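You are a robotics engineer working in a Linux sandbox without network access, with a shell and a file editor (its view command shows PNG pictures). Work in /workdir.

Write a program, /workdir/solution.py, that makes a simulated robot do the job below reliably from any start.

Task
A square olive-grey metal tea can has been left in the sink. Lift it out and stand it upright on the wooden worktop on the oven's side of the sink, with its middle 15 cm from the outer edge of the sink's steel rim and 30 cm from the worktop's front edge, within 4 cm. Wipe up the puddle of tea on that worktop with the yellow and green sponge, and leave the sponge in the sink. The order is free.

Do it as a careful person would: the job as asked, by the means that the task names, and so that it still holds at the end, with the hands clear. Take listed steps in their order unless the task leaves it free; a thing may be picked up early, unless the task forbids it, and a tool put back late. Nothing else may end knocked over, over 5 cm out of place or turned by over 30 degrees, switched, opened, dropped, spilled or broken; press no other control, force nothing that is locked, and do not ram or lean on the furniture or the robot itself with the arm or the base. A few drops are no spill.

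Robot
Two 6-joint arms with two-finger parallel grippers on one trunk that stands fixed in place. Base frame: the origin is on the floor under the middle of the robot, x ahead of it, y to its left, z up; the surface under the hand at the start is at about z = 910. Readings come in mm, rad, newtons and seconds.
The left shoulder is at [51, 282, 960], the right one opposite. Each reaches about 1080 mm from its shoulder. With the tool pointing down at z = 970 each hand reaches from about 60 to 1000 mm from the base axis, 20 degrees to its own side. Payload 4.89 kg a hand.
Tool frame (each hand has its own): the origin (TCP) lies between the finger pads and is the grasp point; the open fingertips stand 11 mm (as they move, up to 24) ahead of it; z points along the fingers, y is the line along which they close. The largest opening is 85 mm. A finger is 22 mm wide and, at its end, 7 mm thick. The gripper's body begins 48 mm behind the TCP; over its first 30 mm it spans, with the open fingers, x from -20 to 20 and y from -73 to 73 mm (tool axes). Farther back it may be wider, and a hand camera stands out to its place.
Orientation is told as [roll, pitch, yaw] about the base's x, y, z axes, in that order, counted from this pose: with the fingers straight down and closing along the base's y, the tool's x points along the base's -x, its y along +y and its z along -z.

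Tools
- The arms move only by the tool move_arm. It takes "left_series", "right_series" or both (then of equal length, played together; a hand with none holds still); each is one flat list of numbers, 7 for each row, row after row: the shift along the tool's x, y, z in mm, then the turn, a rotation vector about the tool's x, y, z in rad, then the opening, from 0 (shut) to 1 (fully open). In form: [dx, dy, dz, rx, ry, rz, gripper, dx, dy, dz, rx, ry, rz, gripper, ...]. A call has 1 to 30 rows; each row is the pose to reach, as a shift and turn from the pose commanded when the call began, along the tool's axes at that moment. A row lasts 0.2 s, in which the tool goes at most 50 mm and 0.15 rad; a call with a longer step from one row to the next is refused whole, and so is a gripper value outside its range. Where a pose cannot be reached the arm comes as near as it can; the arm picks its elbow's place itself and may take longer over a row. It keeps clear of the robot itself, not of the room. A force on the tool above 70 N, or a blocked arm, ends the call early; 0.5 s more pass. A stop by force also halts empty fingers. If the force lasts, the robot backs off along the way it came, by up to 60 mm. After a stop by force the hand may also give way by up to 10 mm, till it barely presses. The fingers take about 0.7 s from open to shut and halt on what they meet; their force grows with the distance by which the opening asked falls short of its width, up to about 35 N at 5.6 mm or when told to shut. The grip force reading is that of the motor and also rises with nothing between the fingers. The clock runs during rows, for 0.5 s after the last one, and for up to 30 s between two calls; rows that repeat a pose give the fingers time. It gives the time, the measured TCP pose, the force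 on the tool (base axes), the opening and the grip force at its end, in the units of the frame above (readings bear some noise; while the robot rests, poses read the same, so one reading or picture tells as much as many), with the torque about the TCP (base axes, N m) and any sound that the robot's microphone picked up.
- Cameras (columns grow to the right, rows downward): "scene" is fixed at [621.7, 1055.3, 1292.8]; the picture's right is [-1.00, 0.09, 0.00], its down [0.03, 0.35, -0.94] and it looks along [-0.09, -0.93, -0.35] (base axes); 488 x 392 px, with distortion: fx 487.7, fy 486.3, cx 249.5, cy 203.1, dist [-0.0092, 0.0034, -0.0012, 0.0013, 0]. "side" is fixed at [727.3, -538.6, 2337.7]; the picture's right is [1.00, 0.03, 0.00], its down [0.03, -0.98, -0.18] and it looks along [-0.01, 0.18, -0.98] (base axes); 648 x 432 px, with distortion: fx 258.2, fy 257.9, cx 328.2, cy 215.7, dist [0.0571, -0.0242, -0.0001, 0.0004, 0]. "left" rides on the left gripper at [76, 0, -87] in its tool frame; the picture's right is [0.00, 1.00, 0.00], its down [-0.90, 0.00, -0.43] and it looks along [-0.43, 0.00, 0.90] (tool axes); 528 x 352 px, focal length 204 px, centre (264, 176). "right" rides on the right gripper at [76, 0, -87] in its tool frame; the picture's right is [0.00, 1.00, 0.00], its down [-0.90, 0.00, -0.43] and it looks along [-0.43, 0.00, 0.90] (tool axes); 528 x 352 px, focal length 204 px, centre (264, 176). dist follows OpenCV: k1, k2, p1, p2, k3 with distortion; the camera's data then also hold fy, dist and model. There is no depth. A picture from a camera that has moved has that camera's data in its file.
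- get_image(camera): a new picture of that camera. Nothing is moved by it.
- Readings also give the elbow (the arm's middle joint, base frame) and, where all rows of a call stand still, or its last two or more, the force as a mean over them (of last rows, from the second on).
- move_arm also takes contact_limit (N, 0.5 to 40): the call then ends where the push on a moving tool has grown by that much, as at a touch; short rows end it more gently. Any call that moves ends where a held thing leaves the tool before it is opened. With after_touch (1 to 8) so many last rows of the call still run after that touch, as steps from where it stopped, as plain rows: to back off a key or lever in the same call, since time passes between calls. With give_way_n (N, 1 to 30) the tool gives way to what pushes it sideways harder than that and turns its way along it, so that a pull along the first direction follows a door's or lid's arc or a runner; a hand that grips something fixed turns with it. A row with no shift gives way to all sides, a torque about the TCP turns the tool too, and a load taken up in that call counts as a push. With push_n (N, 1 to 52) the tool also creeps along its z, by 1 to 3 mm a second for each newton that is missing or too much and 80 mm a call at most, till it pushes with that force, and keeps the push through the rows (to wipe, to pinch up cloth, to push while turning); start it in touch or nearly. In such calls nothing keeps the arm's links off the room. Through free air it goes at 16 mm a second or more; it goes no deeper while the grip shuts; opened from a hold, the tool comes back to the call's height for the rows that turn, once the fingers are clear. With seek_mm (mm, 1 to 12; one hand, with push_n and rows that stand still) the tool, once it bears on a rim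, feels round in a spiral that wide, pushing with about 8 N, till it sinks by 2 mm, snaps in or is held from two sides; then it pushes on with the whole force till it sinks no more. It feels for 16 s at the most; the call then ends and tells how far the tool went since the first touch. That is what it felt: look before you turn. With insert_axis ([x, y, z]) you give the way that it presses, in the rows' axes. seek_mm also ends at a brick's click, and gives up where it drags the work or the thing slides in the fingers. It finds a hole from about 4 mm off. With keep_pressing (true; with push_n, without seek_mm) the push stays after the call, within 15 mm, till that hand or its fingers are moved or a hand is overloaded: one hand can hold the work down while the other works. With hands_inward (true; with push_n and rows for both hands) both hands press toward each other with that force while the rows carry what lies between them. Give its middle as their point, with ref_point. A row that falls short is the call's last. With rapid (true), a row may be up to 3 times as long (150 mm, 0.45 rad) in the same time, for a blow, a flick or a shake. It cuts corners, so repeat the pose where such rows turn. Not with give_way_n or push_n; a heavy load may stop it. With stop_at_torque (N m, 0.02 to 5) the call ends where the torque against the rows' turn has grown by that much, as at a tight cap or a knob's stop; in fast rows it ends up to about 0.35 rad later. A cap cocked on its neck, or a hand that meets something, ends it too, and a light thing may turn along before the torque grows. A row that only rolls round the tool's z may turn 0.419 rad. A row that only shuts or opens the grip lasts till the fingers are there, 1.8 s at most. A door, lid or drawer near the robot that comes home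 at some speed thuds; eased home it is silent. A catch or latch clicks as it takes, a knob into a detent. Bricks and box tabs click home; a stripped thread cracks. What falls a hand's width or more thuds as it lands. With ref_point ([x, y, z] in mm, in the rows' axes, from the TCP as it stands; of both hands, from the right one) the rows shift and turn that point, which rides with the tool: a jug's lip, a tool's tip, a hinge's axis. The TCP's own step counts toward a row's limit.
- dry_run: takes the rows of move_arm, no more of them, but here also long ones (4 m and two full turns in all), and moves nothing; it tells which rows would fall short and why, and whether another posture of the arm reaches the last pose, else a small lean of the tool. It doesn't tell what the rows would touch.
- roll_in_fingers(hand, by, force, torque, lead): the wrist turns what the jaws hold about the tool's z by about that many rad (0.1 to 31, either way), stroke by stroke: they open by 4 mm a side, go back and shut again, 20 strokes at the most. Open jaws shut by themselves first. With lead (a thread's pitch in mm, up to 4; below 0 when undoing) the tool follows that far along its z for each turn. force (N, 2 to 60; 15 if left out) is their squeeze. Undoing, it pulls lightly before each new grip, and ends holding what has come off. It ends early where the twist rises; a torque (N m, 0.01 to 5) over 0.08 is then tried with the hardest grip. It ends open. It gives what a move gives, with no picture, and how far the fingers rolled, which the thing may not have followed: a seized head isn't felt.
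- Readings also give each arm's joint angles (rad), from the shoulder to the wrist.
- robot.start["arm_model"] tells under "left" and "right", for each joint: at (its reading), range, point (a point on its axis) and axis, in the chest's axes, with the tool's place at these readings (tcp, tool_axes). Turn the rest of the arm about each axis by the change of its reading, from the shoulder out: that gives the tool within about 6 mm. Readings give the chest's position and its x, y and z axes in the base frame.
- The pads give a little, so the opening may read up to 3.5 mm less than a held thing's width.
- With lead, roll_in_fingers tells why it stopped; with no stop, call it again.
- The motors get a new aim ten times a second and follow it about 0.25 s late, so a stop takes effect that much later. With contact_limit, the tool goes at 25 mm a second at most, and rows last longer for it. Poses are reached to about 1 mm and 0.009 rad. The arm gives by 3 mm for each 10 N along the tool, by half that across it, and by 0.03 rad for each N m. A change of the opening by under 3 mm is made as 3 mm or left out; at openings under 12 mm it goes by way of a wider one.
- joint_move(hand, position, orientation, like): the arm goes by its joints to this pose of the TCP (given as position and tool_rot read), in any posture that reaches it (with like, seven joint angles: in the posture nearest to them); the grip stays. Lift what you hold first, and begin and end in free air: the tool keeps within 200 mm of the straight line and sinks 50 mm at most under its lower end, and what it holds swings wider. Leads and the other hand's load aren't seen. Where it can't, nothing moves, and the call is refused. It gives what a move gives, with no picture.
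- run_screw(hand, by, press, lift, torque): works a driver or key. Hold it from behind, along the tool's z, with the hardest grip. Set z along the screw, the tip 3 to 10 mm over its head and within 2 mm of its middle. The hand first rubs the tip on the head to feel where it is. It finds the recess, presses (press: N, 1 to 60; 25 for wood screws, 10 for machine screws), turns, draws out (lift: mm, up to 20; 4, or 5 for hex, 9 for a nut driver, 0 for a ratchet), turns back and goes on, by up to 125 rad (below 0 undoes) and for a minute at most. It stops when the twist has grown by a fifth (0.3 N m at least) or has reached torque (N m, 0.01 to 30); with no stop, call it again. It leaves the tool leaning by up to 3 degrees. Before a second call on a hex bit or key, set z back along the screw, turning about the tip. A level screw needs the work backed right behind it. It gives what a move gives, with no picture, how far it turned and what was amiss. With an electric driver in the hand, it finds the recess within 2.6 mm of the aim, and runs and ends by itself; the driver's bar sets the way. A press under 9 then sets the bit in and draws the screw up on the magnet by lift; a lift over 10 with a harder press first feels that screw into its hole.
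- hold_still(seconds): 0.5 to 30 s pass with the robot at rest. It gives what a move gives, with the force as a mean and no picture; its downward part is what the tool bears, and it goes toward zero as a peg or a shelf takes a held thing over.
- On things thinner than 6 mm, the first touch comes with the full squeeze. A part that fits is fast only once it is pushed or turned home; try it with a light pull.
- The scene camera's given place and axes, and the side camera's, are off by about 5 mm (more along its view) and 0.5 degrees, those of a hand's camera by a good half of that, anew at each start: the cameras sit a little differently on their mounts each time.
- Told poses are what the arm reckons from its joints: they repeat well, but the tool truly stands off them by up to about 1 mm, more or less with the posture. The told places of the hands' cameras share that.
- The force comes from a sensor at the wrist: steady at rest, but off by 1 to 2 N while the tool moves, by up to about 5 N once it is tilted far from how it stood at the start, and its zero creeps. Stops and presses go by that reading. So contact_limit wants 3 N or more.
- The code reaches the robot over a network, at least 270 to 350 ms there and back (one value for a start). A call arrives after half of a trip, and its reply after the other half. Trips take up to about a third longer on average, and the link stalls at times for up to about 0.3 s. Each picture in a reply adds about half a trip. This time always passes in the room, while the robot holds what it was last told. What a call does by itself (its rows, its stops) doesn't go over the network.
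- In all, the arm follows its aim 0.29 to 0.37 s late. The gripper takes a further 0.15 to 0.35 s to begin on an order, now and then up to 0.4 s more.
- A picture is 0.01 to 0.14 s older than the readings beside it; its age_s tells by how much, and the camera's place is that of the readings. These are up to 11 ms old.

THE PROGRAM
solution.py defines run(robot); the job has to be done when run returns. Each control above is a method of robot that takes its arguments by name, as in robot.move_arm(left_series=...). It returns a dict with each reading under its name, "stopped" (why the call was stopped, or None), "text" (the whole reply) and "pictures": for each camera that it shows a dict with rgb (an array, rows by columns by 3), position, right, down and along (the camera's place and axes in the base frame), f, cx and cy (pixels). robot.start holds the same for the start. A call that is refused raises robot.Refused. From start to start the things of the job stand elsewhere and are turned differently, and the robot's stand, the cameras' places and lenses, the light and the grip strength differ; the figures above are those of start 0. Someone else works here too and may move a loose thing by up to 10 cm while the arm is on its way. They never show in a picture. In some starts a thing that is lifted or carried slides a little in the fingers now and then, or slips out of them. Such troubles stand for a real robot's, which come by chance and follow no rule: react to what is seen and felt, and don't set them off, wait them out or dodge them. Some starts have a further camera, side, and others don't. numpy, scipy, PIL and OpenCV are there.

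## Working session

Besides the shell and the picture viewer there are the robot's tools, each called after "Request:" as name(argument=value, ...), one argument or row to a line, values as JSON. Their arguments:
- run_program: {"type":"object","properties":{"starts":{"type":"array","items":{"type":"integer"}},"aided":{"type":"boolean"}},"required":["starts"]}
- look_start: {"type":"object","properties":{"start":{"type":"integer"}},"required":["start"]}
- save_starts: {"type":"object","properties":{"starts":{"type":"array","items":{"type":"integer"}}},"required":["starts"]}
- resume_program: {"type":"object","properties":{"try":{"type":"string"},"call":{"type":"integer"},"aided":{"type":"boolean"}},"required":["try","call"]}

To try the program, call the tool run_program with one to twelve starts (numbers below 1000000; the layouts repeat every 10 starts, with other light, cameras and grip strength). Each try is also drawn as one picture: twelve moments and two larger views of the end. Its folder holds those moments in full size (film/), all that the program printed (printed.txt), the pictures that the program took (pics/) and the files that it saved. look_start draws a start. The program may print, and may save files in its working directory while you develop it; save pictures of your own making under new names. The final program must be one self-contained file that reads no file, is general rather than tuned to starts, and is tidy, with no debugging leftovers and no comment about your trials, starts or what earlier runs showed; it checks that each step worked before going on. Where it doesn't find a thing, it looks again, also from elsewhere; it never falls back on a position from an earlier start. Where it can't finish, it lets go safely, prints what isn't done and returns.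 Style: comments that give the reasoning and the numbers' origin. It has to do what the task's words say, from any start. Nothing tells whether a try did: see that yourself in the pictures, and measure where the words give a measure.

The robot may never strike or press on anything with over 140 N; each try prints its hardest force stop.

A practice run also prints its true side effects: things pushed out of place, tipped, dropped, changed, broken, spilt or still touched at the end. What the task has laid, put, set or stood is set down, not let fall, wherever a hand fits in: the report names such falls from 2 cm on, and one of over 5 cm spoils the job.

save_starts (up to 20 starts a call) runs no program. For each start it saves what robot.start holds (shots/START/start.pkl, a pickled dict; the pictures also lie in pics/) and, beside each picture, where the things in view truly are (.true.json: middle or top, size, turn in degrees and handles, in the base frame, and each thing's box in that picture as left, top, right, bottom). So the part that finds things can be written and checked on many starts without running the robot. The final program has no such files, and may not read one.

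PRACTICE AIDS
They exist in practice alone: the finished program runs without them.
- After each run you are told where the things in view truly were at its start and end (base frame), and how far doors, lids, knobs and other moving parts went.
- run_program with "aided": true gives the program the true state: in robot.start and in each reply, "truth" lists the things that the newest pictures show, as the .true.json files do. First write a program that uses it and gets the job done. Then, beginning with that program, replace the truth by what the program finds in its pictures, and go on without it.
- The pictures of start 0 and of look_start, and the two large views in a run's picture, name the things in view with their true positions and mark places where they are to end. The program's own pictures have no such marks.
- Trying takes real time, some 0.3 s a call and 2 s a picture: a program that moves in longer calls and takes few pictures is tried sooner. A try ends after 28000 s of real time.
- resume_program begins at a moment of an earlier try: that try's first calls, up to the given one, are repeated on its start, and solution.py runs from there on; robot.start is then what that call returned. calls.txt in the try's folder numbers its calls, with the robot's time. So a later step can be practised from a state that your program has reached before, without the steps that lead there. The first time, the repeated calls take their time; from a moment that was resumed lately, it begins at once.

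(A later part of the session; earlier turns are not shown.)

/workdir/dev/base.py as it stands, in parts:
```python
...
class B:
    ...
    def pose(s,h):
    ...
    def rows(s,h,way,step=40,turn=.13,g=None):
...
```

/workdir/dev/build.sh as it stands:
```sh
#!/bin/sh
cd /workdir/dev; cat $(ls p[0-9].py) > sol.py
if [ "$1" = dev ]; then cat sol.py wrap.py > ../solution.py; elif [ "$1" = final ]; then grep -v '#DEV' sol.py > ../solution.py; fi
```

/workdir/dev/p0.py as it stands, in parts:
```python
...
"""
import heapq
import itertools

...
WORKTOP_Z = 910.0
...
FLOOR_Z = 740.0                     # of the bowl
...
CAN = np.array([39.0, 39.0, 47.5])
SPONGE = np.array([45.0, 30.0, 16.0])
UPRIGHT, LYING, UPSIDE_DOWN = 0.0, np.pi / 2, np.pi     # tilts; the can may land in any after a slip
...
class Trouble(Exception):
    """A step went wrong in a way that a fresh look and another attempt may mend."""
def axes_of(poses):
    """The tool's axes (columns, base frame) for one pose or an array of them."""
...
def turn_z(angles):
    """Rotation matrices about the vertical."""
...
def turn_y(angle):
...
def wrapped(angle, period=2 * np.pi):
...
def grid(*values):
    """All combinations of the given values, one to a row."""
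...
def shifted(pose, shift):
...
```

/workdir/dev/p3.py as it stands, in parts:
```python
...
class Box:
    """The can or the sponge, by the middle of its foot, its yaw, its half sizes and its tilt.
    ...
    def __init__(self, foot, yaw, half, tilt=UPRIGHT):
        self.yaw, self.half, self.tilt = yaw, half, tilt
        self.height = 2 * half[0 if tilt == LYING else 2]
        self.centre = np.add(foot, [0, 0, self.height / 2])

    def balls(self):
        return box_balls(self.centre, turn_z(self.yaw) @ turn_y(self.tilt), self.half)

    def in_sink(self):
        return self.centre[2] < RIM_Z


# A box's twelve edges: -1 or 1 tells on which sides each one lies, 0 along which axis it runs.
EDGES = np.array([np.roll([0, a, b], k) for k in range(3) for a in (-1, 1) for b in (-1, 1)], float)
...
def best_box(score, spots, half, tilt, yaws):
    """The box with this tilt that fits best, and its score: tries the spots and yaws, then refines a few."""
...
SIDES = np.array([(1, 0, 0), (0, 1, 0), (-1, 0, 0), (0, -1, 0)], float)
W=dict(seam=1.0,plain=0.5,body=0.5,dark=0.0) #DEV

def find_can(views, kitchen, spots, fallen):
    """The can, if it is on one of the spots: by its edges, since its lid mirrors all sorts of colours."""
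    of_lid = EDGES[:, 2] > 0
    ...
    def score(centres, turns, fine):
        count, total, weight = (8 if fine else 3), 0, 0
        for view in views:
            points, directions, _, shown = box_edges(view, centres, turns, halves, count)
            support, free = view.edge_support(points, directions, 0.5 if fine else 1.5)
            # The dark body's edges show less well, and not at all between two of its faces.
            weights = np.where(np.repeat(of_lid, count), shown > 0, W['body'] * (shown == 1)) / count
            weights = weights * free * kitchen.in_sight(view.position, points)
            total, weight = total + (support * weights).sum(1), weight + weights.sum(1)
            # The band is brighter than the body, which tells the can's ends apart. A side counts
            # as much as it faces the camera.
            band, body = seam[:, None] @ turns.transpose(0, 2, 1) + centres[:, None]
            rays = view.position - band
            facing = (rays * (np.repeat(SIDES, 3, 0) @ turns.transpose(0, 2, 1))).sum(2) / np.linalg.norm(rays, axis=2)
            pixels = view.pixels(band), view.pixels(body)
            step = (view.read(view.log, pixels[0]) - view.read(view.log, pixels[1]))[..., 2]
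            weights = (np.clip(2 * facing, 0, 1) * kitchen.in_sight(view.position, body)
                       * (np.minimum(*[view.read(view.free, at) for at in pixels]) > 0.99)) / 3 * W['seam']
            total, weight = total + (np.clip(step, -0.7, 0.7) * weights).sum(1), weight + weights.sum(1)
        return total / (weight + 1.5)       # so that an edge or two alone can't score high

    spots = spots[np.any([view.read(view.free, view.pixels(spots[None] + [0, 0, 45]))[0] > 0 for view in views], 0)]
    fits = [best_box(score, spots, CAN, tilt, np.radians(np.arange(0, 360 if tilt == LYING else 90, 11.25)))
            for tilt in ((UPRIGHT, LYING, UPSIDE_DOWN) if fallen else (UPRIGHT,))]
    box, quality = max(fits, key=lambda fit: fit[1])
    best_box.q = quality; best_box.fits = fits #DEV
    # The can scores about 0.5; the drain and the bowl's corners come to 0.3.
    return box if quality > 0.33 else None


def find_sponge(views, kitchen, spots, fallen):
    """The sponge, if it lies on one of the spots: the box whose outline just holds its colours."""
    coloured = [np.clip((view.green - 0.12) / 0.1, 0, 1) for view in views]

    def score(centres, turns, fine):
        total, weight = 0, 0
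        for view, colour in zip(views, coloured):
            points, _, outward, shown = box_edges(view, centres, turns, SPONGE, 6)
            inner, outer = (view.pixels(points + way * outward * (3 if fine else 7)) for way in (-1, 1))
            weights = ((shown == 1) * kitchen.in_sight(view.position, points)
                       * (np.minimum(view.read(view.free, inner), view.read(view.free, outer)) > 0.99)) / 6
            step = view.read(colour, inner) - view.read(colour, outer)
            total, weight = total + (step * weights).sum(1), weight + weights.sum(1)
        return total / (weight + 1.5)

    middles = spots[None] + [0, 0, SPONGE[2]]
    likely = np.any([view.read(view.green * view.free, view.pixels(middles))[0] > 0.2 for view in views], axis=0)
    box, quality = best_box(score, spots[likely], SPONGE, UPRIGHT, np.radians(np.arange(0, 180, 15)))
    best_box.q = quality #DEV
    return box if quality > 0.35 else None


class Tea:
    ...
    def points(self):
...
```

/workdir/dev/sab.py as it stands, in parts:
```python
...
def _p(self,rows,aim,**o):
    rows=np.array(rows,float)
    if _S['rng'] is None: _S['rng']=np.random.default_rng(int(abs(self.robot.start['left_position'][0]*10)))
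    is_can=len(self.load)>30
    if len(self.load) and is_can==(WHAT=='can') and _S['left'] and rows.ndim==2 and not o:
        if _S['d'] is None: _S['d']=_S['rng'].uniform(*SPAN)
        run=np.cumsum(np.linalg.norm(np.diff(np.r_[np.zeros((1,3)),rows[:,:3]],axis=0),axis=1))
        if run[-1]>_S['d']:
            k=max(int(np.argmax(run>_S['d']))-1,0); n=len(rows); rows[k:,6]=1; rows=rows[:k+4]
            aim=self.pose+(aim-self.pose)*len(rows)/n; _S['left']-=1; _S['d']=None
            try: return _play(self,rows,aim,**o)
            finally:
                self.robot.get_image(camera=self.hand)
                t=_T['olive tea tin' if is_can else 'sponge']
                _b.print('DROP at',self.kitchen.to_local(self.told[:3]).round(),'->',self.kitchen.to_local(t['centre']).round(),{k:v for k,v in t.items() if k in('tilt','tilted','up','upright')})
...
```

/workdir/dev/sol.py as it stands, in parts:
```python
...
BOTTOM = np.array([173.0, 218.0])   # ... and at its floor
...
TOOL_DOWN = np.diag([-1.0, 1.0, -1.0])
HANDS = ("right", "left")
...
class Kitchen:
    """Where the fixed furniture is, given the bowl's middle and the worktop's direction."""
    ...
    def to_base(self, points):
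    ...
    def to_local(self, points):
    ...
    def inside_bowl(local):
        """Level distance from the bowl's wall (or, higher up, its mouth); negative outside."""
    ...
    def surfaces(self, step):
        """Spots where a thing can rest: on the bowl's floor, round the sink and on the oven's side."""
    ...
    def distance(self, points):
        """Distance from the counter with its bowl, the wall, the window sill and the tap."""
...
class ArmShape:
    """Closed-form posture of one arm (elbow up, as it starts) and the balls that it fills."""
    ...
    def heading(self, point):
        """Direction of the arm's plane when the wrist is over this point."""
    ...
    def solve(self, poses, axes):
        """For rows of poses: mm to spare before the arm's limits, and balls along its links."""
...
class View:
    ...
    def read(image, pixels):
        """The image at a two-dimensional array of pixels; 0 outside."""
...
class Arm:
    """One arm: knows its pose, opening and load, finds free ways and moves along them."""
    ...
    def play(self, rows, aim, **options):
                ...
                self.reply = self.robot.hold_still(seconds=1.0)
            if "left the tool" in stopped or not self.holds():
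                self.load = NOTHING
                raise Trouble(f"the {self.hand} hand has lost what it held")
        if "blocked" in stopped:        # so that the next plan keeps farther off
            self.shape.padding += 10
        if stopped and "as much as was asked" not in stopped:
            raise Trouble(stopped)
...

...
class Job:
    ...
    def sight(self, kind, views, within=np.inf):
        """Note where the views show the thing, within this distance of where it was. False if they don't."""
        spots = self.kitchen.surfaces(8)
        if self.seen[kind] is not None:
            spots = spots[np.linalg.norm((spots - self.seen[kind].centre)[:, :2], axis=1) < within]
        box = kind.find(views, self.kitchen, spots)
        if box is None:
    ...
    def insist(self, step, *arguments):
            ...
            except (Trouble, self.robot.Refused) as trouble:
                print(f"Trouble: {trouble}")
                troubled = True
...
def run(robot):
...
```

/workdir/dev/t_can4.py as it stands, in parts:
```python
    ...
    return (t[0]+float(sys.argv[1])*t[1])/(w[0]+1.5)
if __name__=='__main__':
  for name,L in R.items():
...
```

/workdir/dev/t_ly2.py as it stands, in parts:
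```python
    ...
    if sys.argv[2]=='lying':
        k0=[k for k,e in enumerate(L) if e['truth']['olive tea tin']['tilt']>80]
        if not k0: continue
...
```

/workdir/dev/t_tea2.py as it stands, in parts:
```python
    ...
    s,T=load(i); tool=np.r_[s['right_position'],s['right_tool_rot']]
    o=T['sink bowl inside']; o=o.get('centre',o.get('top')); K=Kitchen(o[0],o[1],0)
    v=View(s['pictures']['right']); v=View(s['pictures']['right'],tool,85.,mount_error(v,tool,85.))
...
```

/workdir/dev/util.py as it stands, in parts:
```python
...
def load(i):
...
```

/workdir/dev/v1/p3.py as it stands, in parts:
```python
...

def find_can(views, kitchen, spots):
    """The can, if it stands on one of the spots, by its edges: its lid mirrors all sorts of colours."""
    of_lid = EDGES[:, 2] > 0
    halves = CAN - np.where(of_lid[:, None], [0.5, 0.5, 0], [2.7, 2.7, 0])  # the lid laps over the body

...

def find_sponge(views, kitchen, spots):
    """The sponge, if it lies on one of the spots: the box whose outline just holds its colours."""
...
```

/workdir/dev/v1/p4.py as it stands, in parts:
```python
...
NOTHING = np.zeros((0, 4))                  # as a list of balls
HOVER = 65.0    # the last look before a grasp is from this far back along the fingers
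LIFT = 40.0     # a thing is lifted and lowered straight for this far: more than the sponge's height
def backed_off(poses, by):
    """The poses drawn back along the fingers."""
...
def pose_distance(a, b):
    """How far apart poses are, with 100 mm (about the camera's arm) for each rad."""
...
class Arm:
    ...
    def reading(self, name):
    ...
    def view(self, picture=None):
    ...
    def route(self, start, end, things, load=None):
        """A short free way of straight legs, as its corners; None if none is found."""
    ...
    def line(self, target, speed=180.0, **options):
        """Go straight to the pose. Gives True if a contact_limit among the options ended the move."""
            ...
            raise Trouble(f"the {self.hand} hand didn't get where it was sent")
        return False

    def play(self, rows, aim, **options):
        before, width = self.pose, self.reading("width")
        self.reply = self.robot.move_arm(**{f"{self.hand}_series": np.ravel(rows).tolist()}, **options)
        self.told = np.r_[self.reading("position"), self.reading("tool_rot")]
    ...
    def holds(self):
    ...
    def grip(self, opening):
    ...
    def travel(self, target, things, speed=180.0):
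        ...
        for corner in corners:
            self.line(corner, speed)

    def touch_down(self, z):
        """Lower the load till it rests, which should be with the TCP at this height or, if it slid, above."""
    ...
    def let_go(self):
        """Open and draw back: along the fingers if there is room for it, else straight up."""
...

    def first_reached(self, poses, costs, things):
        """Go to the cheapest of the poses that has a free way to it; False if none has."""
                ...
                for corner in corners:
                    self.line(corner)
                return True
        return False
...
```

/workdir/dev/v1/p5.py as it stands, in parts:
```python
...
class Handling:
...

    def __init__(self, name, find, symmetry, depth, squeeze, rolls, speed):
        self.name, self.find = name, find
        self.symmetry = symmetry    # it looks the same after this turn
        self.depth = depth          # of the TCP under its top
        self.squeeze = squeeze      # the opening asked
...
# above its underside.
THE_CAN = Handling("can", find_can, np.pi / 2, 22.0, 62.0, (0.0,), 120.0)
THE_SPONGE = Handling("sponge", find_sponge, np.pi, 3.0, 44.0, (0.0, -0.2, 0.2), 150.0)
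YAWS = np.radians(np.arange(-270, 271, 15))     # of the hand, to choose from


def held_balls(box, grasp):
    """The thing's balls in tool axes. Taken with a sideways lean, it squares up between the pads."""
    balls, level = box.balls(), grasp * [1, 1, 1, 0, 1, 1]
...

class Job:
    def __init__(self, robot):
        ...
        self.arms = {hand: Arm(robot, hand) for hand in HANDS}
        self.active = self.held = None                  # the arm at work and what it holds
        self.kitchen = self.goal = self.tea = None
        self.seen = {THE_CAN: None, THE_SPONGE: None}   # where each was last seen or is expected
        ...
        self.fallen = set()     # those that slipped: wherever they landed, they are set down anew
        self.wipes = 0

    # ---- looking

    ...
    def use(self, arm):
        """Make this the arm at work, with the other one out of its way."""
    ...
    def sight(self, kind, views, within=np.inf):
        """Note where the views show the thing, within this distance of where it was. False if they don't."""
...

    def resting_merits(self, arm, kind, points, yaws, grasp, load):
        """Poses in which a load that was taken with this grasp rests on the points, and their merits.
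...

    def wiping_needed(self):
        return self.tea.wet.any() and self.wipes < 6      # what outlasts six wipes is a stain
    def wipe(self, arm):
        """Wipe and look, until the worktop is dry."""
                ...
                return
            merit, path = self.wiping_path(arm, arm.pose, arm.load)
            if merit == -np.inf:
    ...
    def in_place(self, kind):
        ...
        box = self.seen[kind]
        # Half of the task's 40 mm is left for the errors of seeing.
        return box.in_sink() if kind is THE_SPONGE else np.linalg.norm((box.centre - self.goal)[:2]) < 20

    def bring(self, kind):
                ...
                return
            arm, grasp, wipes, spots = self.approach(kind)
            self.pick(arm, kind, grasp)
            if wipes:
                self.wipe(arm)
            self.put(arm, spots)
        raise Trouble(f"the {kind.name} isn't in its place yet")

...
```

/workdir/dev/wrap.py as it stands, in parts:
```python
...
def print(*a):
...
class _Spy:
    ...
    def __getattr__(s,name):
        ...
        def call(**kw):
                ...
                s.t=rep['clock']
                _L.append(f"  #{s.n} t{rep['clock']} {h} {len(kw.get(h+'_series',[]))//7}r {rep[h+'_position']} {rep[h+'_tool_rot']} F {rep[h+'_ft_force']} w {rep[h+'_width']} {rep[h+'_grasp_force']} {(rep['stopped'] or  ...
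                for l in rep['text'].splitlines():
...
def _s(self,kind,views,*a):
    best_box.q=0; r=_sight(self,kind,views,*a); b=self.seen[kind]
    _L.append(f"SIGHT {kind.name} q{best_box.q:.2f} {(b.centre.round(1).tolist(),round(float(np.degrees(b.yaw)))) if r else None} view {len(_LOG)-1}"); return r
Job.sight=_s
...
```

```bash
cd /workdir/dev && python - <<'E'
def sub(f,a,b):
    s=open(f).read(); assert s.count(a)==1,(f,a,s.count(a)); open(f,'w').write(s.replace(a,b))
sub('p3.py','''        self.centre = np.add(foot, [0, 0, self.height / 2])

''','''        self.centre = np.add(foot, [0, 0, self.height / 2])
        # The jaws close along its y, and it is the same to them after this turn.
        self.symmetry = np.pi / 2 if half[0] == half[1] and tilt != LYING else np.pi

    def grip_point(self, depth):
        """The point this deep under its top; if it lies, also this deep under its lid."""
        toward_lid = self.half[2] - depth if self.tilt == LYING else 0
        return self.centre + turn_z(self.yaw) @ [toward_lid, 0, self.height / 2 - depth]

''')
sub('p3.py','''W=dict(seam=1.0,plain=0.5,body=0.5,dark=0.0) #DEV

def find_can(views, kitchen, spots, fallen):
    """The can, if it is on one of the spots: by its edges, since its lid mirrors all sorts of colours."""''','''

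def find_can(views, kitchen, spots):
    """The can, if it stands or lies on one of the spots: by its edges, as its lid mirrors all colours."""''')
sub('p3.py',"W['body'] *","0.5 *")
sub('p3.py',"/ 3 * W['seam']","/ 3")
sub('p3.py','''    fits = [best_box(score, spots, CAN, tilt, np.radians(np.arange(0, 360 if tilt == LYING else 90, 11.25)))
            for tilt in ((UPRIGHT, LYING, UPSIDE_DOWN) if fallen else (UPRIGHT,))]
''','''    fits = [best_box(score, spots, CAN, UPRIGHT, np.radians(np.arange(0, 90, 10))),
            best_box(score, spots, CAN, LYING, np.radians(np.arange(0, 360, 12)))]
''')
sub('p3.py',"def find_sponge(views, kitchen, spots, fallen):","def find_sponge(views, kitchen, spots):")

sub('p5.py','''    def __init__(self, name, find, symmetry, depth, squeeze, rolls, speed):
        self.name, self.find = name, find
        self.symmetry = symmetry    # it looks the same after this turn
''','''    def __init__(self, name, find, depth, squeeze, rolls, speed):
        self.name, self.find = name, find
''')
sub('p5.py','find_can, np.pi / 2, 22.0','find_can, 22.0')
sub('p5.py','find_sponge, np.pi, 3.0','find_sponge, 3.0')
s=open('p5.py').read(); a=s.index('def held_balls'); b=s.index('class Job:')
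open('p5.py','w').write(s[:a]+'''class Hold:
    """How a thing sits in the hand, and so how the hand has to stand to set it down."""

    def __init__(self, kind, box, grasp, tipping=False):
        """For tipping, the leaning hand swings through a quarter turn, to lean the other way."""
        swing = -np.sign(grasp[4]) * np.pi / 2 * tipping
        self.kind, self.pitch, self.yaw = kind, grasp[4] + swing, grasp[5]
        self.resting = Box(np.zeros(3), 0, box.half, box.tilt - abs(swing))
        # Where the TCP is over the resting thing's foot, for a hand without yaw.
        self.offset = self.resting.centre + turn_y(swing) @ turn_z(-grasp[5]) @ (grasp[:3] - box.centre)
        # Its balls in tool axes. Taken with a sideways lean, it squares up between the pads.
        balls, level = box.balls(), grasp * [1, 1, 1, 0, 1, 1]
        self.load = np.c_[(balls[:, :3] - grasp[:3]) @ axes_of(level), balls[:, 3]]


'''+s[b:])
sub('p5.py','''        self.active = self.held = None                  # the arm at work and what it holds
''','''        self.active = self.hold = None                  # the arm at work and its hold on a thing
''')
sub('p5.py','''        self.wipes = 0

''','''        self.inverted = False   # whether the can was felt to stand on its lid
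        self.wipes = 0

    @property
    def held(self):
        return self.hold and self.hold.kind

''')
sub('p5.py','''            return False
        self.seen[kind] = box
''','''            return False
        if kind is THE_CAN and self.inverted and box.tilt == UPRIGHT:
            box.tilt = UPSIDE_DOWN
        self.seen[kind] = box
''')
s=open('p5.py').read(); a=s.index('    def resting_merits'); b=s.index('    def wiping_needed')
open('p5.py','w').write(s[:a]+'''    def resting_merits(self, arm, hold, points, yaws):
        """Poses in which the held thing rests on the points, and their merits.

        The merit is the room to spare, up to 30 mm, less a little for turning and for standing
        close to the other thing; -inf where it is too tight.
        """
        things = self.things(but=hold.kind)
        poses = np.c_[points + turn_z(yaws) @ hold.offset, np.tile([0, hold.pitch], (len(points), 1)), yaws]
        room = np.minimum.reduce([arm.room(poses, things, NOTHING, low=True),
                                  arm.room(shifted(poses, [0, 0, LIFT]), things, hold.load),
                                  arm.room(backed_off(poses, HOVER), things, NOTHING)])
        merits = np.minimum(room, 30) - 2 * np.abs(yaws - (arm.pose[5] if hold is self.hold else hold.yaw))
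        if len(things):
            merits -= 0.05 * np.maximum(200 - cdist(poses[:, :2], things[:, :2]).min(1), 0)
        return poses, np.where(room > 8, merits, -np.inf)

    def set_down_poses(self, arm, hold, spots):
        """Poses that set the held thing down on the spots, turned any way, and their merits."""
        return self.resting_merits(arm, hold, np.repeat(spots, len(YAWS), 0), np.tile(YAWS, len(spots)))

    def wiping_path(self, arm, hold):
        """The merit and the corners of the best path to and fro over the tea."""
        turns = turn_z(YAWS)
        tea = self.tea.points() @ turns
        # The sponge goes broadside: its ends stand 35 mm beyond the tea, and each stroke begins
        # and ends with all of it past the tea.
        low, high = tea.min(1) + [10, -40, 0], tea.max(1) + [-10, 40, 0]
        corners = np.einsum("nij,cnj->cni", turns, np.where(grid((0, 1), (0, 1), (0,))[:, None], high, low))
        poses, merits = self.resting_merits(arm, hold, corners.reshape(-1, 3), np.tile(YAWS, 4))
        merits = merits.reshape(4, -1).min(0)
        best = np.argmax(merits)
        first, last = poses.reshape(2, 2, -1, 6)[:, :, best]
        # Strokes are half the sponge's length apart at most, so each spot is passed twice.
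        strokes = np.linspace(first, last, int(abs(high[best, 0] - low[best, 0]) / SPONGE[0]) + 2)
        return merits[best], np.concatenate([stroke[::(-1) ** k] for k, stroke in enumerate(strokes)])

    def grasps(self, arm, kind, tipping):
        """The grasps for which the arm has room, with their merits: leaning counts against them."""
        box, things = self.seen[kind], self.things(but=kind)
        yaws = wrapped(box.yaw, box.symmetry) + np.arange(-2 * np.pi, 2.1 * np.pi, box.symmetry)
        angles = grid(kind.rolls, np.radians(np.arange(-40, 41, 10)), yaws)
        if tipping:     # the hand leans over the end that is to come up, and ends leaning by 60 degrees at most
            lean = angles[:, 1] * np.cos(angles[:, 2] - box.yaw) if box.tilt == LYING else np.abs(angles[:, 1])
            angles = angles[lean > np.radians(25)]
        poses = np.c_[np.tile(box.grip_point(kind.depth), (len(angles), 1)), angles]
        room = np.minimum.reduce([arm.room(poses, things, NOTHING, low=kind is THE_SPONGE),
                                  arm.room(shifted(poses, [0, 0, LIFT]), things, NOTHING),
                                  arm.room(backed_off(poses, HOVER), things, NOTHING)])
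        merits = (np.minimum(room, 30) - 20 * np.abs(angles[:, 1]) * (not tipping) - 60 * np.abs(angles[:, 0])
                  - 2 * np.abs(angles[:, 2] - arm.shape.heading(box.centre)))
        return poses[room > 4], merits[room > 4]

    def final_spots(self, kind):
        if kind is THE_CAN:
            return self.goal[None]
        return self.kitchen.to_base(grid(np.arange(-120, 121, 30), np.arange(-160, 161, 40), [FLOOR_Z]))

    def passing_spots(self):
        """Spots of the worktop, well within the reach of both arms, where a thing can be taken anew."""
        spots = self.kitchen.to_base(grid(np.arange(-220, 101, 40), np.arange(-500, -339, 40), [WORKTOP_Z]))
        farthest = cdist(spots[:, :2], [arm.shape.base[:2] for arm in self.arms.values()]).max(1)
        return spots[np.argsort(farthest)[:12]]

    def plan(self, kind):
        """The way that gets the thing farthest: with its chore and to its place, else part of that."""
        box = self.seen[kind]
        wet, toppled = kind is THE_SPONGE and self.wiping_needed(), box.tilt != UPRIGHT
        ways = [(wet, toppled, self.final_spots(kind)), (wet, toppled, self.passing_spots())]
        if wet or toppled:
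            ways.append((False, False, self.passing_spots()))
        for wiping, tipping, spots in ways:
            options = []
            for arm in self.arms.values():
                onward = {}
                for grasp, merit in zip(*self.grasps(arm, kind, tipping)):
                    if grasp[4] not in onward:      # with any yaw it sits much the same in the hand
                        hold = Hold(kind, box, grasp, tipping)
                        onward[grasp[4]] = (self.set_down_poses(arm, hold, spots)[1].max()
                                            + (self.wiping_path(arm, hold)[0] if wiping else 0))
                    # Staying with the arm at work saves a change of arms.
                    options.append((merit + onward[grasp[4]] + 5 * (arm is self.active), arm, grasp))
            for merit, arm, grasp in sorted(options, key=lambda option: -option[0])[:8]:
                if merit > -np.inf and arm.route(arm.pose, backed_off(grasp, HOVER), self.things()) is not None:
                    return Plan(arm, grasp, wiping, tipping, spots)
        self.sure.discard(kind)
        raise Trouble(f"neither hand can get at the {kind.name}")

    # ---- handling

    def approach(self, kind):
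        """Bring a hand over the thing and look again, until it is where it was expected. Gives the plan."""
        for _ in range(4):
            plan, expected = self.plan(kind), self.seen[kind]
            self.use(plan.arm).travel(backed_off(plan.grasp, HOVER), self.things())
            if not self.sight(kind, [plan.arm.view()], 150):
                raise Trouble(f"the {kind.name} isn't where it was")
            box = self.seen[kind]
            change = np.r_[box.grip_point(kind.depth) - plan.grasp[:3], 0, 0,
                           wrapped(box.yaw - expected.yaw, box.symmetry)]
            if pose_distance(change, 0) < 9:
                return plan._replace(grasp=plan.grasp + change)
            print(f"The {kind.name} is {pose_distance(change, 0):.0f} mm from where it was expected.")
        raise Trouble(f"the {kind.name} seems to be elsewhere at each look")

    def pick(self, kind, plan):
        arm, box = plan.arm, self.seen[kind]
        self.sure.discard(kind)
        # The fingers pass the can by 3.5 mm on each side. If one lands on it, try just beside.
        for aside in (0, 3, -3):
            aim = shifted(plan.grasp, aside * axes_of(plan.grasp)[:, 1])
            arm.line(backed_off(aim, HOVER - 15), 60)
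            if not arm.line(aim, 25, contact_limit=6):
                break
        else:
            raise Trouble(f"a finger met the {kind.name}")
        arm.grip(kind.squeeze)
        if not arm.holds():
            self.seen[kind] = None
            raise Trouble(f"the {kind.name} isn't between the fingers")
        if kind is THE_CAN and kind in self.fallen and box.tilt != LYING:
            # From above its two ends look much alike, but the lid is 77 mm wide and the body 73.
            self.inverted = arm.reading("width") < 75.3
            if self.inverted != (box.tilt == UPSIDE_DOWN):
                raise Trouble("the can stands on its other end")
        self.hold = Hold(kind, box, plan.grasp, plan.tipping)
        arm.load = self.hold.load
        arm.line(shifted(aim, [0, 0, LIFT]), 60)

    def put(self, arm, spots):
        hold = self.hold
        poses, merits = self.set_down_poses(arm, hold, spots)
        roomy = merits > -np.inf
        if not arm.first_reached(shifted(poses[roomy], [0, 0, LIFT]), -merits[roomy], self.things(), hold.kind.speed):
            raise Trouble(f"no room to set the {hold.kind.name} down")
        arm.touch_down(spots[:, 2][np.argmin(cdist(spots, arm.pose[None, :3]))] + hold.offset[2])
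        if hold.resting.tilt == UPRIGHT:
            self.fallen.discard(hold.kind)
        self.release(arm)
        self.sight(hold.kind, [arm.view()], 100)

    def release(self, arm):
        """Open the hand; what it held is expected on the surface below."""
        hold, self.hold = self.hold, None
        floor = FLOOR_Z if self.kitchen.inside_bowl(self.kitchen.to_local(arm.pose[:3])) > 0 else WORKTOP_Z
        self.seen[hold.kind] = Box([*arm.pose[:2], floor], arm.pose[5], hold.resting.half, hold.resting.tilt)
        arm.let_go()

'''+s[b:])
sub('p5.py','''        arm.touch_down(spots[:, 2][np.argmin(cdist(spots, arm.pose[None, :3]))] + hold.offset[2])
''','''        arm.touch_down(arm.pose[2] - LIFT)
''')
sub('p5.py',"self.wiping_path(arm, arm.pose, arm.load)","self.wiping_path(arm, self.hold)")
sub('p5.py','''            arm, grasp, wipes, spots = self.approach(kind)
            self.pick(arm, kind, grasp)
            if wipes:
                self.wipe(arm)
            self.put(arm, spots)
''','''            plan = self.approach(kind)
            self.pick(kind, plan)
            if plan.wiping:
                self.wipe(plan.arm)
            self.put(plan.arm, plan.spots)
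''')
sub('p5.py','''        # Half of the task's 40 mm is left for the errors of seeing.
        return box.in_sink() if kind is THE_SPONGE else np.linalg.norm((box.centre - self.goal)[:2]) < 20
''','''        if kind is THE_SPONGE:
            return box.in_sink()
        # Half of the task's 40 mm is left for the errors of seeing.
        return box.tilt == UPRIGHT and np.linalg.norm((box.centre - self.goal)[:2]) < 20
''')
sub('p5.py','''YAWS = np.radians(np.arange(-270, 271, 15))     # of the hand, to choose from
''','''YAWS = np.radians(np.arange(-270, 271, 15))     # of the hand, to choose from

# Which arm takes a thing and how, whether it wipes with it or tips it up, and where it may set it down.
Plan = collections.namedtuple("Plan", "arm grasp wiping tipping spots")
''')
sub('p0.py',"import heapq\n","import collections\nimport heapq\n")
sub('p4.py','''    def first_reached(self, poses, costs, things):''','''    def first_reached(self, poses, costs, things, speed=180.0):''')
sub('p4.py','''                    self.line(corner)
                return True''','''                    self.line(corner, speed)
                return True''')
sub('wrap.py',"round(float(np.degrees(b.yaw))))","round(float(np.degrees(b.yaw))),round(float(np.degrees(b.tilt))))")
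E
grep -n "def travel" -A8 p4.py; grep -n "self.held" p5.py
```

```text
168:    def travel(self, target, things, speed=180.0):
169-        corners = self.route(self.pose, target, things)
170-        if corners is None:
171-            raise Trouble(f"no free way for the {self.hand} hand")
172-        for corner in corners:
173-            self.line(corner, speed)
174-
175-    def touch_down(self, z):
176-        """Lower the load till it rests, which should be with the TCP at this height or, if it slid, above."""
63:                                           if box is not None and kind not in (but, self.held)])
124:            if box is not None and kind is not self.held and not box.in_sink():
368:        if self.held is not None and len(arm.load):
370:        elif self.held is not None:
371:            self.fallen.add(self.held)
381:                if troubled or self.held is not None:
```

```bash
cd /workdir/dev && python - <<'E'
def sub(f,a,b):
    s=open(f).read(); assert s.count(a)==1,(f,a,s.count(a)); open(f,'w').write(s.replace(a,b))
sub('p5.py','''        self.inverted = False   # whether the can was felt to stand on its lid
''','')
sub('p5.py','''        spots = self.kitchen.surfaces(8)
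        if self.seen[kind] is not None:
            spots = spots[np.linalg.norm((spots - self.seen[kind].centre)[:, :2], axis=1) < within]
''','''        spots, expected = self.kitchen.surfaces(8), self.seen[kind]
        if expected is not None:
            spots = spots[np.linalg.norm((spots - expected.centre)[:, :2], axis=1) < within]
''')
sub('p5.py','''        if kind is THE_CAN and self.inverted and box.tilt == UPRIGHT:
            box.tilt = UPSIDE_DOWN
''','''        if expected is not None and expected.tilt == UPSIDE_DOWN and box.tilt == UPRIGHT:
            box.tilt = UPSIDE_DOWN      # which end is up is felt, not seen
''')
sub('p5.py','''            self.inverted = arm.reading("width") < 75.3
            if self.inverted != (box.tilt == UPSIDE_DOWN):
                raise Trouble("the can stands on its other end")
''','''            felt = UPRIGHT if arm.reading("width") > 75.3 else UPSIDE_DOWN
            if felt != box.tilt:
                box.tilt = felt
                raise Trouble("the can stands on its other end")
''')
E
cat > fake.py <<'E'
"""A kinematic stand-in for the robot, to try the logic and planning offline."""
from util import *
import sol,time,sys,copy,io,contextlib
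from sol import *
class Refused(Exception): pass
def foot(b): return b.centre-[0,0,b.height/2]
def from_rot(c,M,half,floor):
    up=M[2,2]
    if abs(up)>.7: return Box([c[0],c[1],floor],np.arctan2(M[1,1],M[0,1])-np.pi/2,half,UPRIGHT if up>0 else UPSIDE_DOWN)
    return Box([c[0],c[1],floor],np.arctan2(M[1,2],M[0,2]),half,LYING)
class Fake:
    Refused=Refused
    def __init__(s,start,K,can,sponge,rng,move=False,slip=0,topple=0):
        s.start=start; s.K=K; s.box={'can':can,'sponge':sponge}; s.rng=rng; s.move=move; s.slip=slip; s.topple=topple
        s.pose={h:np.r_[start[h+'_position'],start[h+'_tool_rot']] for h in HANDS}; s.w={h:85.3 for h in HANDS}
        s.held=None; s.t=0; s.n=0; s.worst=99; s.wiped=False; s.log=[]
    def reply(s,stopped=None):
        r={'stopped':stopped}
        for h in HANDS:
            r[h+'_position']=s.pose[h][:3].copy(); r[h+'_tool_rot']=s.pose[h][3:].copy(); r[h+'_width']=s.w[h]
            r[h+'_grasp_force']=7 if s.held and s.held[0]==h else 1
        return r
    def hold_still(s,seconds): return s.reply()
    def floor(s,p): return 740 if s.K.inside_bowl(s.K.to_local(p))>0 else 910
    def scatter(s,tilt,near,lo,hi):
        for _ in range(1000):
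            a=s.rng.uniform(0,7); c=near+s.rng.uniform(lo,hi)*np.array([np.cos(a),np.sin(a),0]); b=Box([c[0],c[1],740],s.rng.uniform(0,7),CAN,tilt)
            if fits(s.K,b) and cdist(b.balls()[:,:2],s.box['sponge'].balls()[:,:2]).min()>30: return b
    def move_arm(s,contact_limit=None,**kw):
        (k,rows),=kw.items(); h=k.split('_')[0]; rows=np.reshape(rows,(-1,7)); s.n+=1; s.t+=0.2*len(rows)+1
        st=np.diff(np.r_[np.zeros((1,6)),rows[:,:6]],axis=0)
        assert len(rows)<=30 and np.linalg.norm(st[:,:3],axis=1).max()<=50 and np.linalg.norm(st[:,3:],axis=1).max()<=.15
        p0=s.pose[h].copy(); A=axes_of(p0)
        for r in rows:
            R=A@Rotation.from_rotvec(r[3:6]).as_matrix()
            p=s.pose[h]=np.r_[p0[:3]+A@r[:3],Rotation.from_matrix(R@TOOL_DOWN).as_euler('xyz')]
            _,cc,rr=ArmShape(s.start,h).solve(p[None],axes_of(p[None])); s.worst=min(s.worst,(s.K.distance(cc)-rr).min())
            if s.move and not s.held and np.linalg.norm(p[:3]-s.box['can'].centre)<150:
                s.move=False; s.box['can']=s.scatter(UPRIGHT,s.box['can'].centre,50,100)
            if s.held and s.held[0]==h:
                _,n,off,Rb=s.held; b=s.box[n]; c=p[:3]+R@off; M=R@Rb
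                s.low=low=c[2]-np.abs(M[2])@b.half-s.floor(c); s.box[n]=from_rot(c,M,b.half,s.floor(c))
                if n=='sponge' and low<1 and np.linalg.norm(s.K.to_local(c)[:2]-s.teaxy)<70: s.wiped=True
                if contact_limit and low<=0: return s.reply('as much as was asked')
                if s.topple and n=='can' and low>110:
                    s.topple-=1; b=s.box[n]=s.scatter(LYING if s.rng.random()<.8 else UPSIDE_DOWN,c,0,130); s.held=None; s.w[h]=62
                    s.log.append(f'fell{np.degrees(b.tilt):.0f}@{s.K.to_local(b.centre)[:2].round()}{np.degrees(b.yaw):.0f}'); return s.reply('left the tool')
                if s.slip and low>20 and s.rng.random()<.02 and abs(s.K.inside_bowl(s.K.to_local(c)))>70:
                    s.slip-=1; s.held=None; s.w[h]=62 if n=='can' else 44; return s.reply('left the tool')
        w=rows[-1,6]*85
        if w>80:
            s.w[h]=85.3
            if s.held and s.held[0]==h: assert s.low<5,'dropped'; s.held=None
        elif not s.held and s.w[h]>80:
            s.w[h]=w
            for n,b in s.box.items():
                if np.linalg.norm(b.centre-p[:3])<38:
                    s.held=(h,n,R.T@(b.centre-p[:3]),axes_of(p*[1,1,1,0,1,1]).T@turn_z(b.yaw)@turn_y(b.tilt)); s.low=0
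                    s.w[h]=45 if n=='sponge' else 72.5 if b.tilt==UPSIDE_DOWN else 77.6; s.log.append(f'{n}:{h[0]}{np.degrees(p[4]):.0f}')
        return s.reply()
def fits(K,b,gap=3):
    hx=47.5 if b.tilt==LYING else 39
    l=K.to_local(grid((-hx,hx),(-39,39),[0])@turn_z(b.yaw).T+foot(b))
    return (np.abs(l[:,:2])<BOTTOM-gap).all()
def play(start,K,can,sponge,seed,teaxy=(-170,-590),**kw):
    F=Fake(start,K,can,sponge,np.random.default_rng(seed),**kw); F.teaxy=np.array(teaxy)
    sol.mount_error=lambda *a:np.zeros(3)
    sol.Arm.view=lambda self,p=None:'v'
    sol.View=lambda *a:'v'
    sol.find_sink=lambda *a:K
    sol.find_front_edge=lambda *a:-313
    def finder(n):
        def f(v,k,spots):
            b=F.box[n]
            if np.linalg.norm((spots-b.centre)[:,:2],axis=1).min()<20: return Box(foot(b)+np.r_[F.rng.normal(0,1.5,2),0],b.yaw,b.half,b.tilt%np.pi)
        return f
    THE_CAN.find=finder('can'); THE_SPONGE.find=finder('sponge')
    def tea(self,views):
        l=K.to_local(self.tea.grid); self.tea.wet=(np.abs(l[...,:2]-teaxy)<[35,45]).all(-1)&(not F.wiped); self.tea.reach=1
    sol.Job.look_for_tea=tea
    out=io.StringIO(); t=time.time()
    with contextlib.redirect_stdout(out): sol.run(F)
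    b=F.box['can']; ok=b.tilt==UPRIGHT and np.linalg.norm(K.to_local(b.centre)[:2]-[-13,-420])<20 and F.box['sponge'].in_sink() and F.wiped
    lines=list(dict.fromkeys(l.replace('Trouble: ','') for l in out.getvalue().splitlines() if 'lost what' not in l))
    return f'{"ok" if ok else "FAIL"} {F.t:.0f}s cpu {time.time()-t:.0f} {" ".join(F.log[:9])} links {F.worst:.0f} '+' | '.join(lines)
def layout(i):
    s,T=load(i); K=Kitchen(*T['sink bowl inside']['top'][:2],0)
    t=T['olive tea tin']; can=Box([*t['centre'][:2],740],np.radians(t['yaw']),CAN)
    t=T['sponge']; C=np.array(t['corners']); e=max([C[1]-C[0],C[2]-C[1]],key=lambda v:np.hypot(*v[:2]))
    return s,K,can,Box([*t['centre'][:2],910],np.arctan2(e[1],e[0]),SPONGE)
if __name__=='__main__':
    a,b=int(sys.argv[2]),int(sys.argv[3])
    for i in range(a,b):
        s,K,can,sp=layout(i%10)
        if sys.argv[1]=='plain': print(i,play(s,K,can,sp,i),flush=True)
        if sys.argv[1]=='trouble': print(i,play(s,K,can,sp,i,move=True,slip=2),flush=True)
        if sys.argv[1]=='topple': print(i,play(s,K,can,sp,i,topple=1),flush=True)
        if sys.argv[1]=='random':
            rng=np.random.default_rng(i); K=Kitchen(rng.uniform(630,750),rng.choice([-300,250,300,350,400,450]),0)
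            while True:
                can=Box(K.to_base([rng.uniform(-130,130),rng.uniform(-175,175),740]),rng.uniform(0,7),CAN)
                if fits(K,can): break
            while True:
                p=K.to_base([rng.uniform(-250,130),rng.uniform(-860,-340),910])
                if np.hypot(p[0]-51,p[1]+282)<1020: break
            print(i,K.origin[:2].round(),K.to_local(can.centre)[:2].round(),round(np.degrees(can.yaw)%90),K.to_local(p)[:2].round(),play(s,K,can,Box(p,rng.uniform(0,7),SPONGE),i)[:330],flush=True)
E
./build.sh; (python fake.py topple 0 15 > o_a.txt 2>&1 & python fake.py topple 15 30 > o_b.txt 2>&1; wait); cat o_a.txt o_b.txt | cut -c1-230
```

```text
0 ok 211s cpu 8 sponge:l-10 can:l0 fell180@[ -38. -132.]346 can:l0 can:l-40 can:r30 links 25 the can stands on its other end | The job is done.
1 ok 162s cpu 4 sponge:r10 can:l0 fell90@[-80.  -1.]54 can:l40 links 23 The job is done.
2 ok 163s cpu 7 sponge:r0 can:l0 fell90@[-46.   5.]268 can:l-30 links 16 The job is done.
3 ok 217s cpu 12 sponge:r0 sponge:l10 can:l-20 fell90@[ -15. -143.]260 can:l40 can:l40 links 26 The job is done.
4 ok 255s cpu 9 sponge:l-10 can:l-10 fell180@[-76. -72.]316 can:l0 can:l0 can:l-40 can:l0 can:l40 links 28 the can stands on its other end | the can isn't in its place yet | The job is done.
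5 ok 178s cpu 7 sponge:l-20 can:l-10 fell90@[-81. -91.]391 can:l0 can:l30 links 29 The job is done.
6 ok 181s cpu 6 sponge:r0 can:l-30 fell90@[  69. -123.]341 can:l-20 can:l30 links 8 The job is done.
7 ok 189s cpu 6 sponge:r-10 can:l-20 fell90@[  88. -130.]397 can:r-10 can:r40 links 24 The job is done.
8 ok 145s cpu 4 sponge:r-20 can:r30 fell90@[-107.   48.]78 can:r30 links 8 The job is done.
9 ok 185s cpu 7 sponge:r-10 can:l-30 fell90@[  85. -109.]333 can:l-30 can:l30 links 27 The job is done.
10 ok 214s cpu 8 sponge:l-10 can:l0 fell180@[-101.  -59.]302 can:l-10 can:l-30 can:r-40 links 26 the can stands on its other end | The job is done.
11 ok 157s cpu 4 sponge:r10 can:l0 fell90@[ 9. 27.]269 can:l-40 links 23 The job is done.
12 ok 163s cpu 7 sponge:r0 can:l0 fell90@[-71.  59.]265 can:l-30 links 11 The job is done.
13 ok 237s cpu 14 sponge:r0 sponge:l10 can:l-20 fell180@[-114. -140.]47 can:l20 can:l-40 can:l30 links 12 the can stands on its other end | The job is done.
14 ok 179s cpu 8 sponge:l-10 can:l-10 fell90@[ 54. -24.]295 can:l-30 can:l30 links 8 The job is done.
15 ok 178s cpu 9 sponge:l-20 can:l-10 fell90@[ -74. -147.]357 can:l0 can:l40 links 29 The job is done.
16 ok 182s cpu 5 sponge:r0 can:l-30 fell90@[  44. -152.]158 can:l0 can:l-40 links 11 The job is done.
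17 ok 158s cpu 5 sponge:r-10 can:l-20 fell90@[100. -58.]244 can:l30 links 8 The job is done.
18 FAIL 1222s cpu 29 sponge:r-20 can:r20 fell90@[-47. -60.]356 can:r0 can:r0 can:r0 can:r0 can:r0 can:r0 links 18 the can isn't in its place yet | Not done: standing the can in its place.
19 ok 221s cpu 6 sponge:r-10 can:l-30 fell180@[ 47. -72.]246 can:l-20 can:l40 can:r40 links 8 the can stands on its other end | The job is done.
20 ok 173s cpu 9 sponge:l-10 can:l0 fell90@[-77. -74.]29 can:l0 can:l30 links 29 The job is done.
21 ok 162s cpu 5 sponge:r10 can:l0 fell90@[ 37. -79.]89 can:l-30 links 23 The job is done.
22 ok 186s cpu 6 sponge:r0 can:l0 fell90@[-16. -23.]132 can:l-10 can:l-40 links 16 The job is done.
23 FAIL 293s cpu 14 sponge:r0 sponge:l10 can:l-20 fell90@[-113. -130.]274 links 27 neither hand can get at the can | Not done: standing the can in its place.
24 ok 174s cpu 7 sponge:l-10 can:l-10 fell90@[-18. -59.]322 can:l-10 can:l30 links 26 The job is done.
25 ok 176s cpu 8 sponge:l-20 can:l-10 fell90@[ -32. -141.]315 can:l-10 can:l30 links 26 The job is done.
26 ok 186s cpu 6 sponge:r0 can:l-30 fell90@[ 48. -99.]221 can:l10 can:l-40 links 13 The job is done.
27 ok 180s cpu 6 sponge:r-10 can:l-20 fell90@[61. 31.]364 can:l-20 can:l40 links 5 The job is done.
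28 ok 164s cpu 4 sponge:r-20 can:r30 fell90@[-13. -31.]29 can:r-10 can:r30 links 7 The job is done.
29 ok 185s cpu 7 sponge:r-10 can:l-30 fell90@[  94. -100.]338 can:l-30 can:l30 links 15 The job is done.
```

```bash
cd /workdir/dev && python - <<'E'
def sub(f,a,b):
    s=open(f).read(); assert s.count(a)==1,(f,a,s.count(a)); open(f,'w').write(s.replace(a,b))
sub('p5.py','''        merits = np.minimum(room, 30) - 2 * np.abs(yaws - (arm''','''        if hold.resting.tilt == LYING:      # it has to be taken again, by a hand that leans over its lid
            for lean in np.radians([-30, 30]):
                leaning = np.c_[poses[:, :4], np.full(len(poses), lean), yaws]
                room = np.minimum(room, arm.room(backed_off(leaning, HOVER), things, NOTHING))
        merits = np.minimum(room, 30) - 2 * np.abs(yaws - (arm''')
E
./build.sh; (python fake.py topple 18 19 > o_a.txt 2>&1 & python fake.py topple 38 39 > o_b.txt 2>&1; wait); cat o_a.txt o_b.txt | cut -c1-230;  ./build.sh dev; (echo "DROPS=1; WHAT='can'; SPAN=(150,420)"; cat sab.py) >> ../solution.py
```

```text
18 ok 168s cpu 6 sponge:r-20 can:r20 fell90@[-47. -60.]356 can:r0 can:r40 links 18 The job is done.
38 ok 172s cpu 6 sponge:r-20 can:r20 fell90@[ -93. -123.]120 can:r20 can:r-40 links 16 The job is done.
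```

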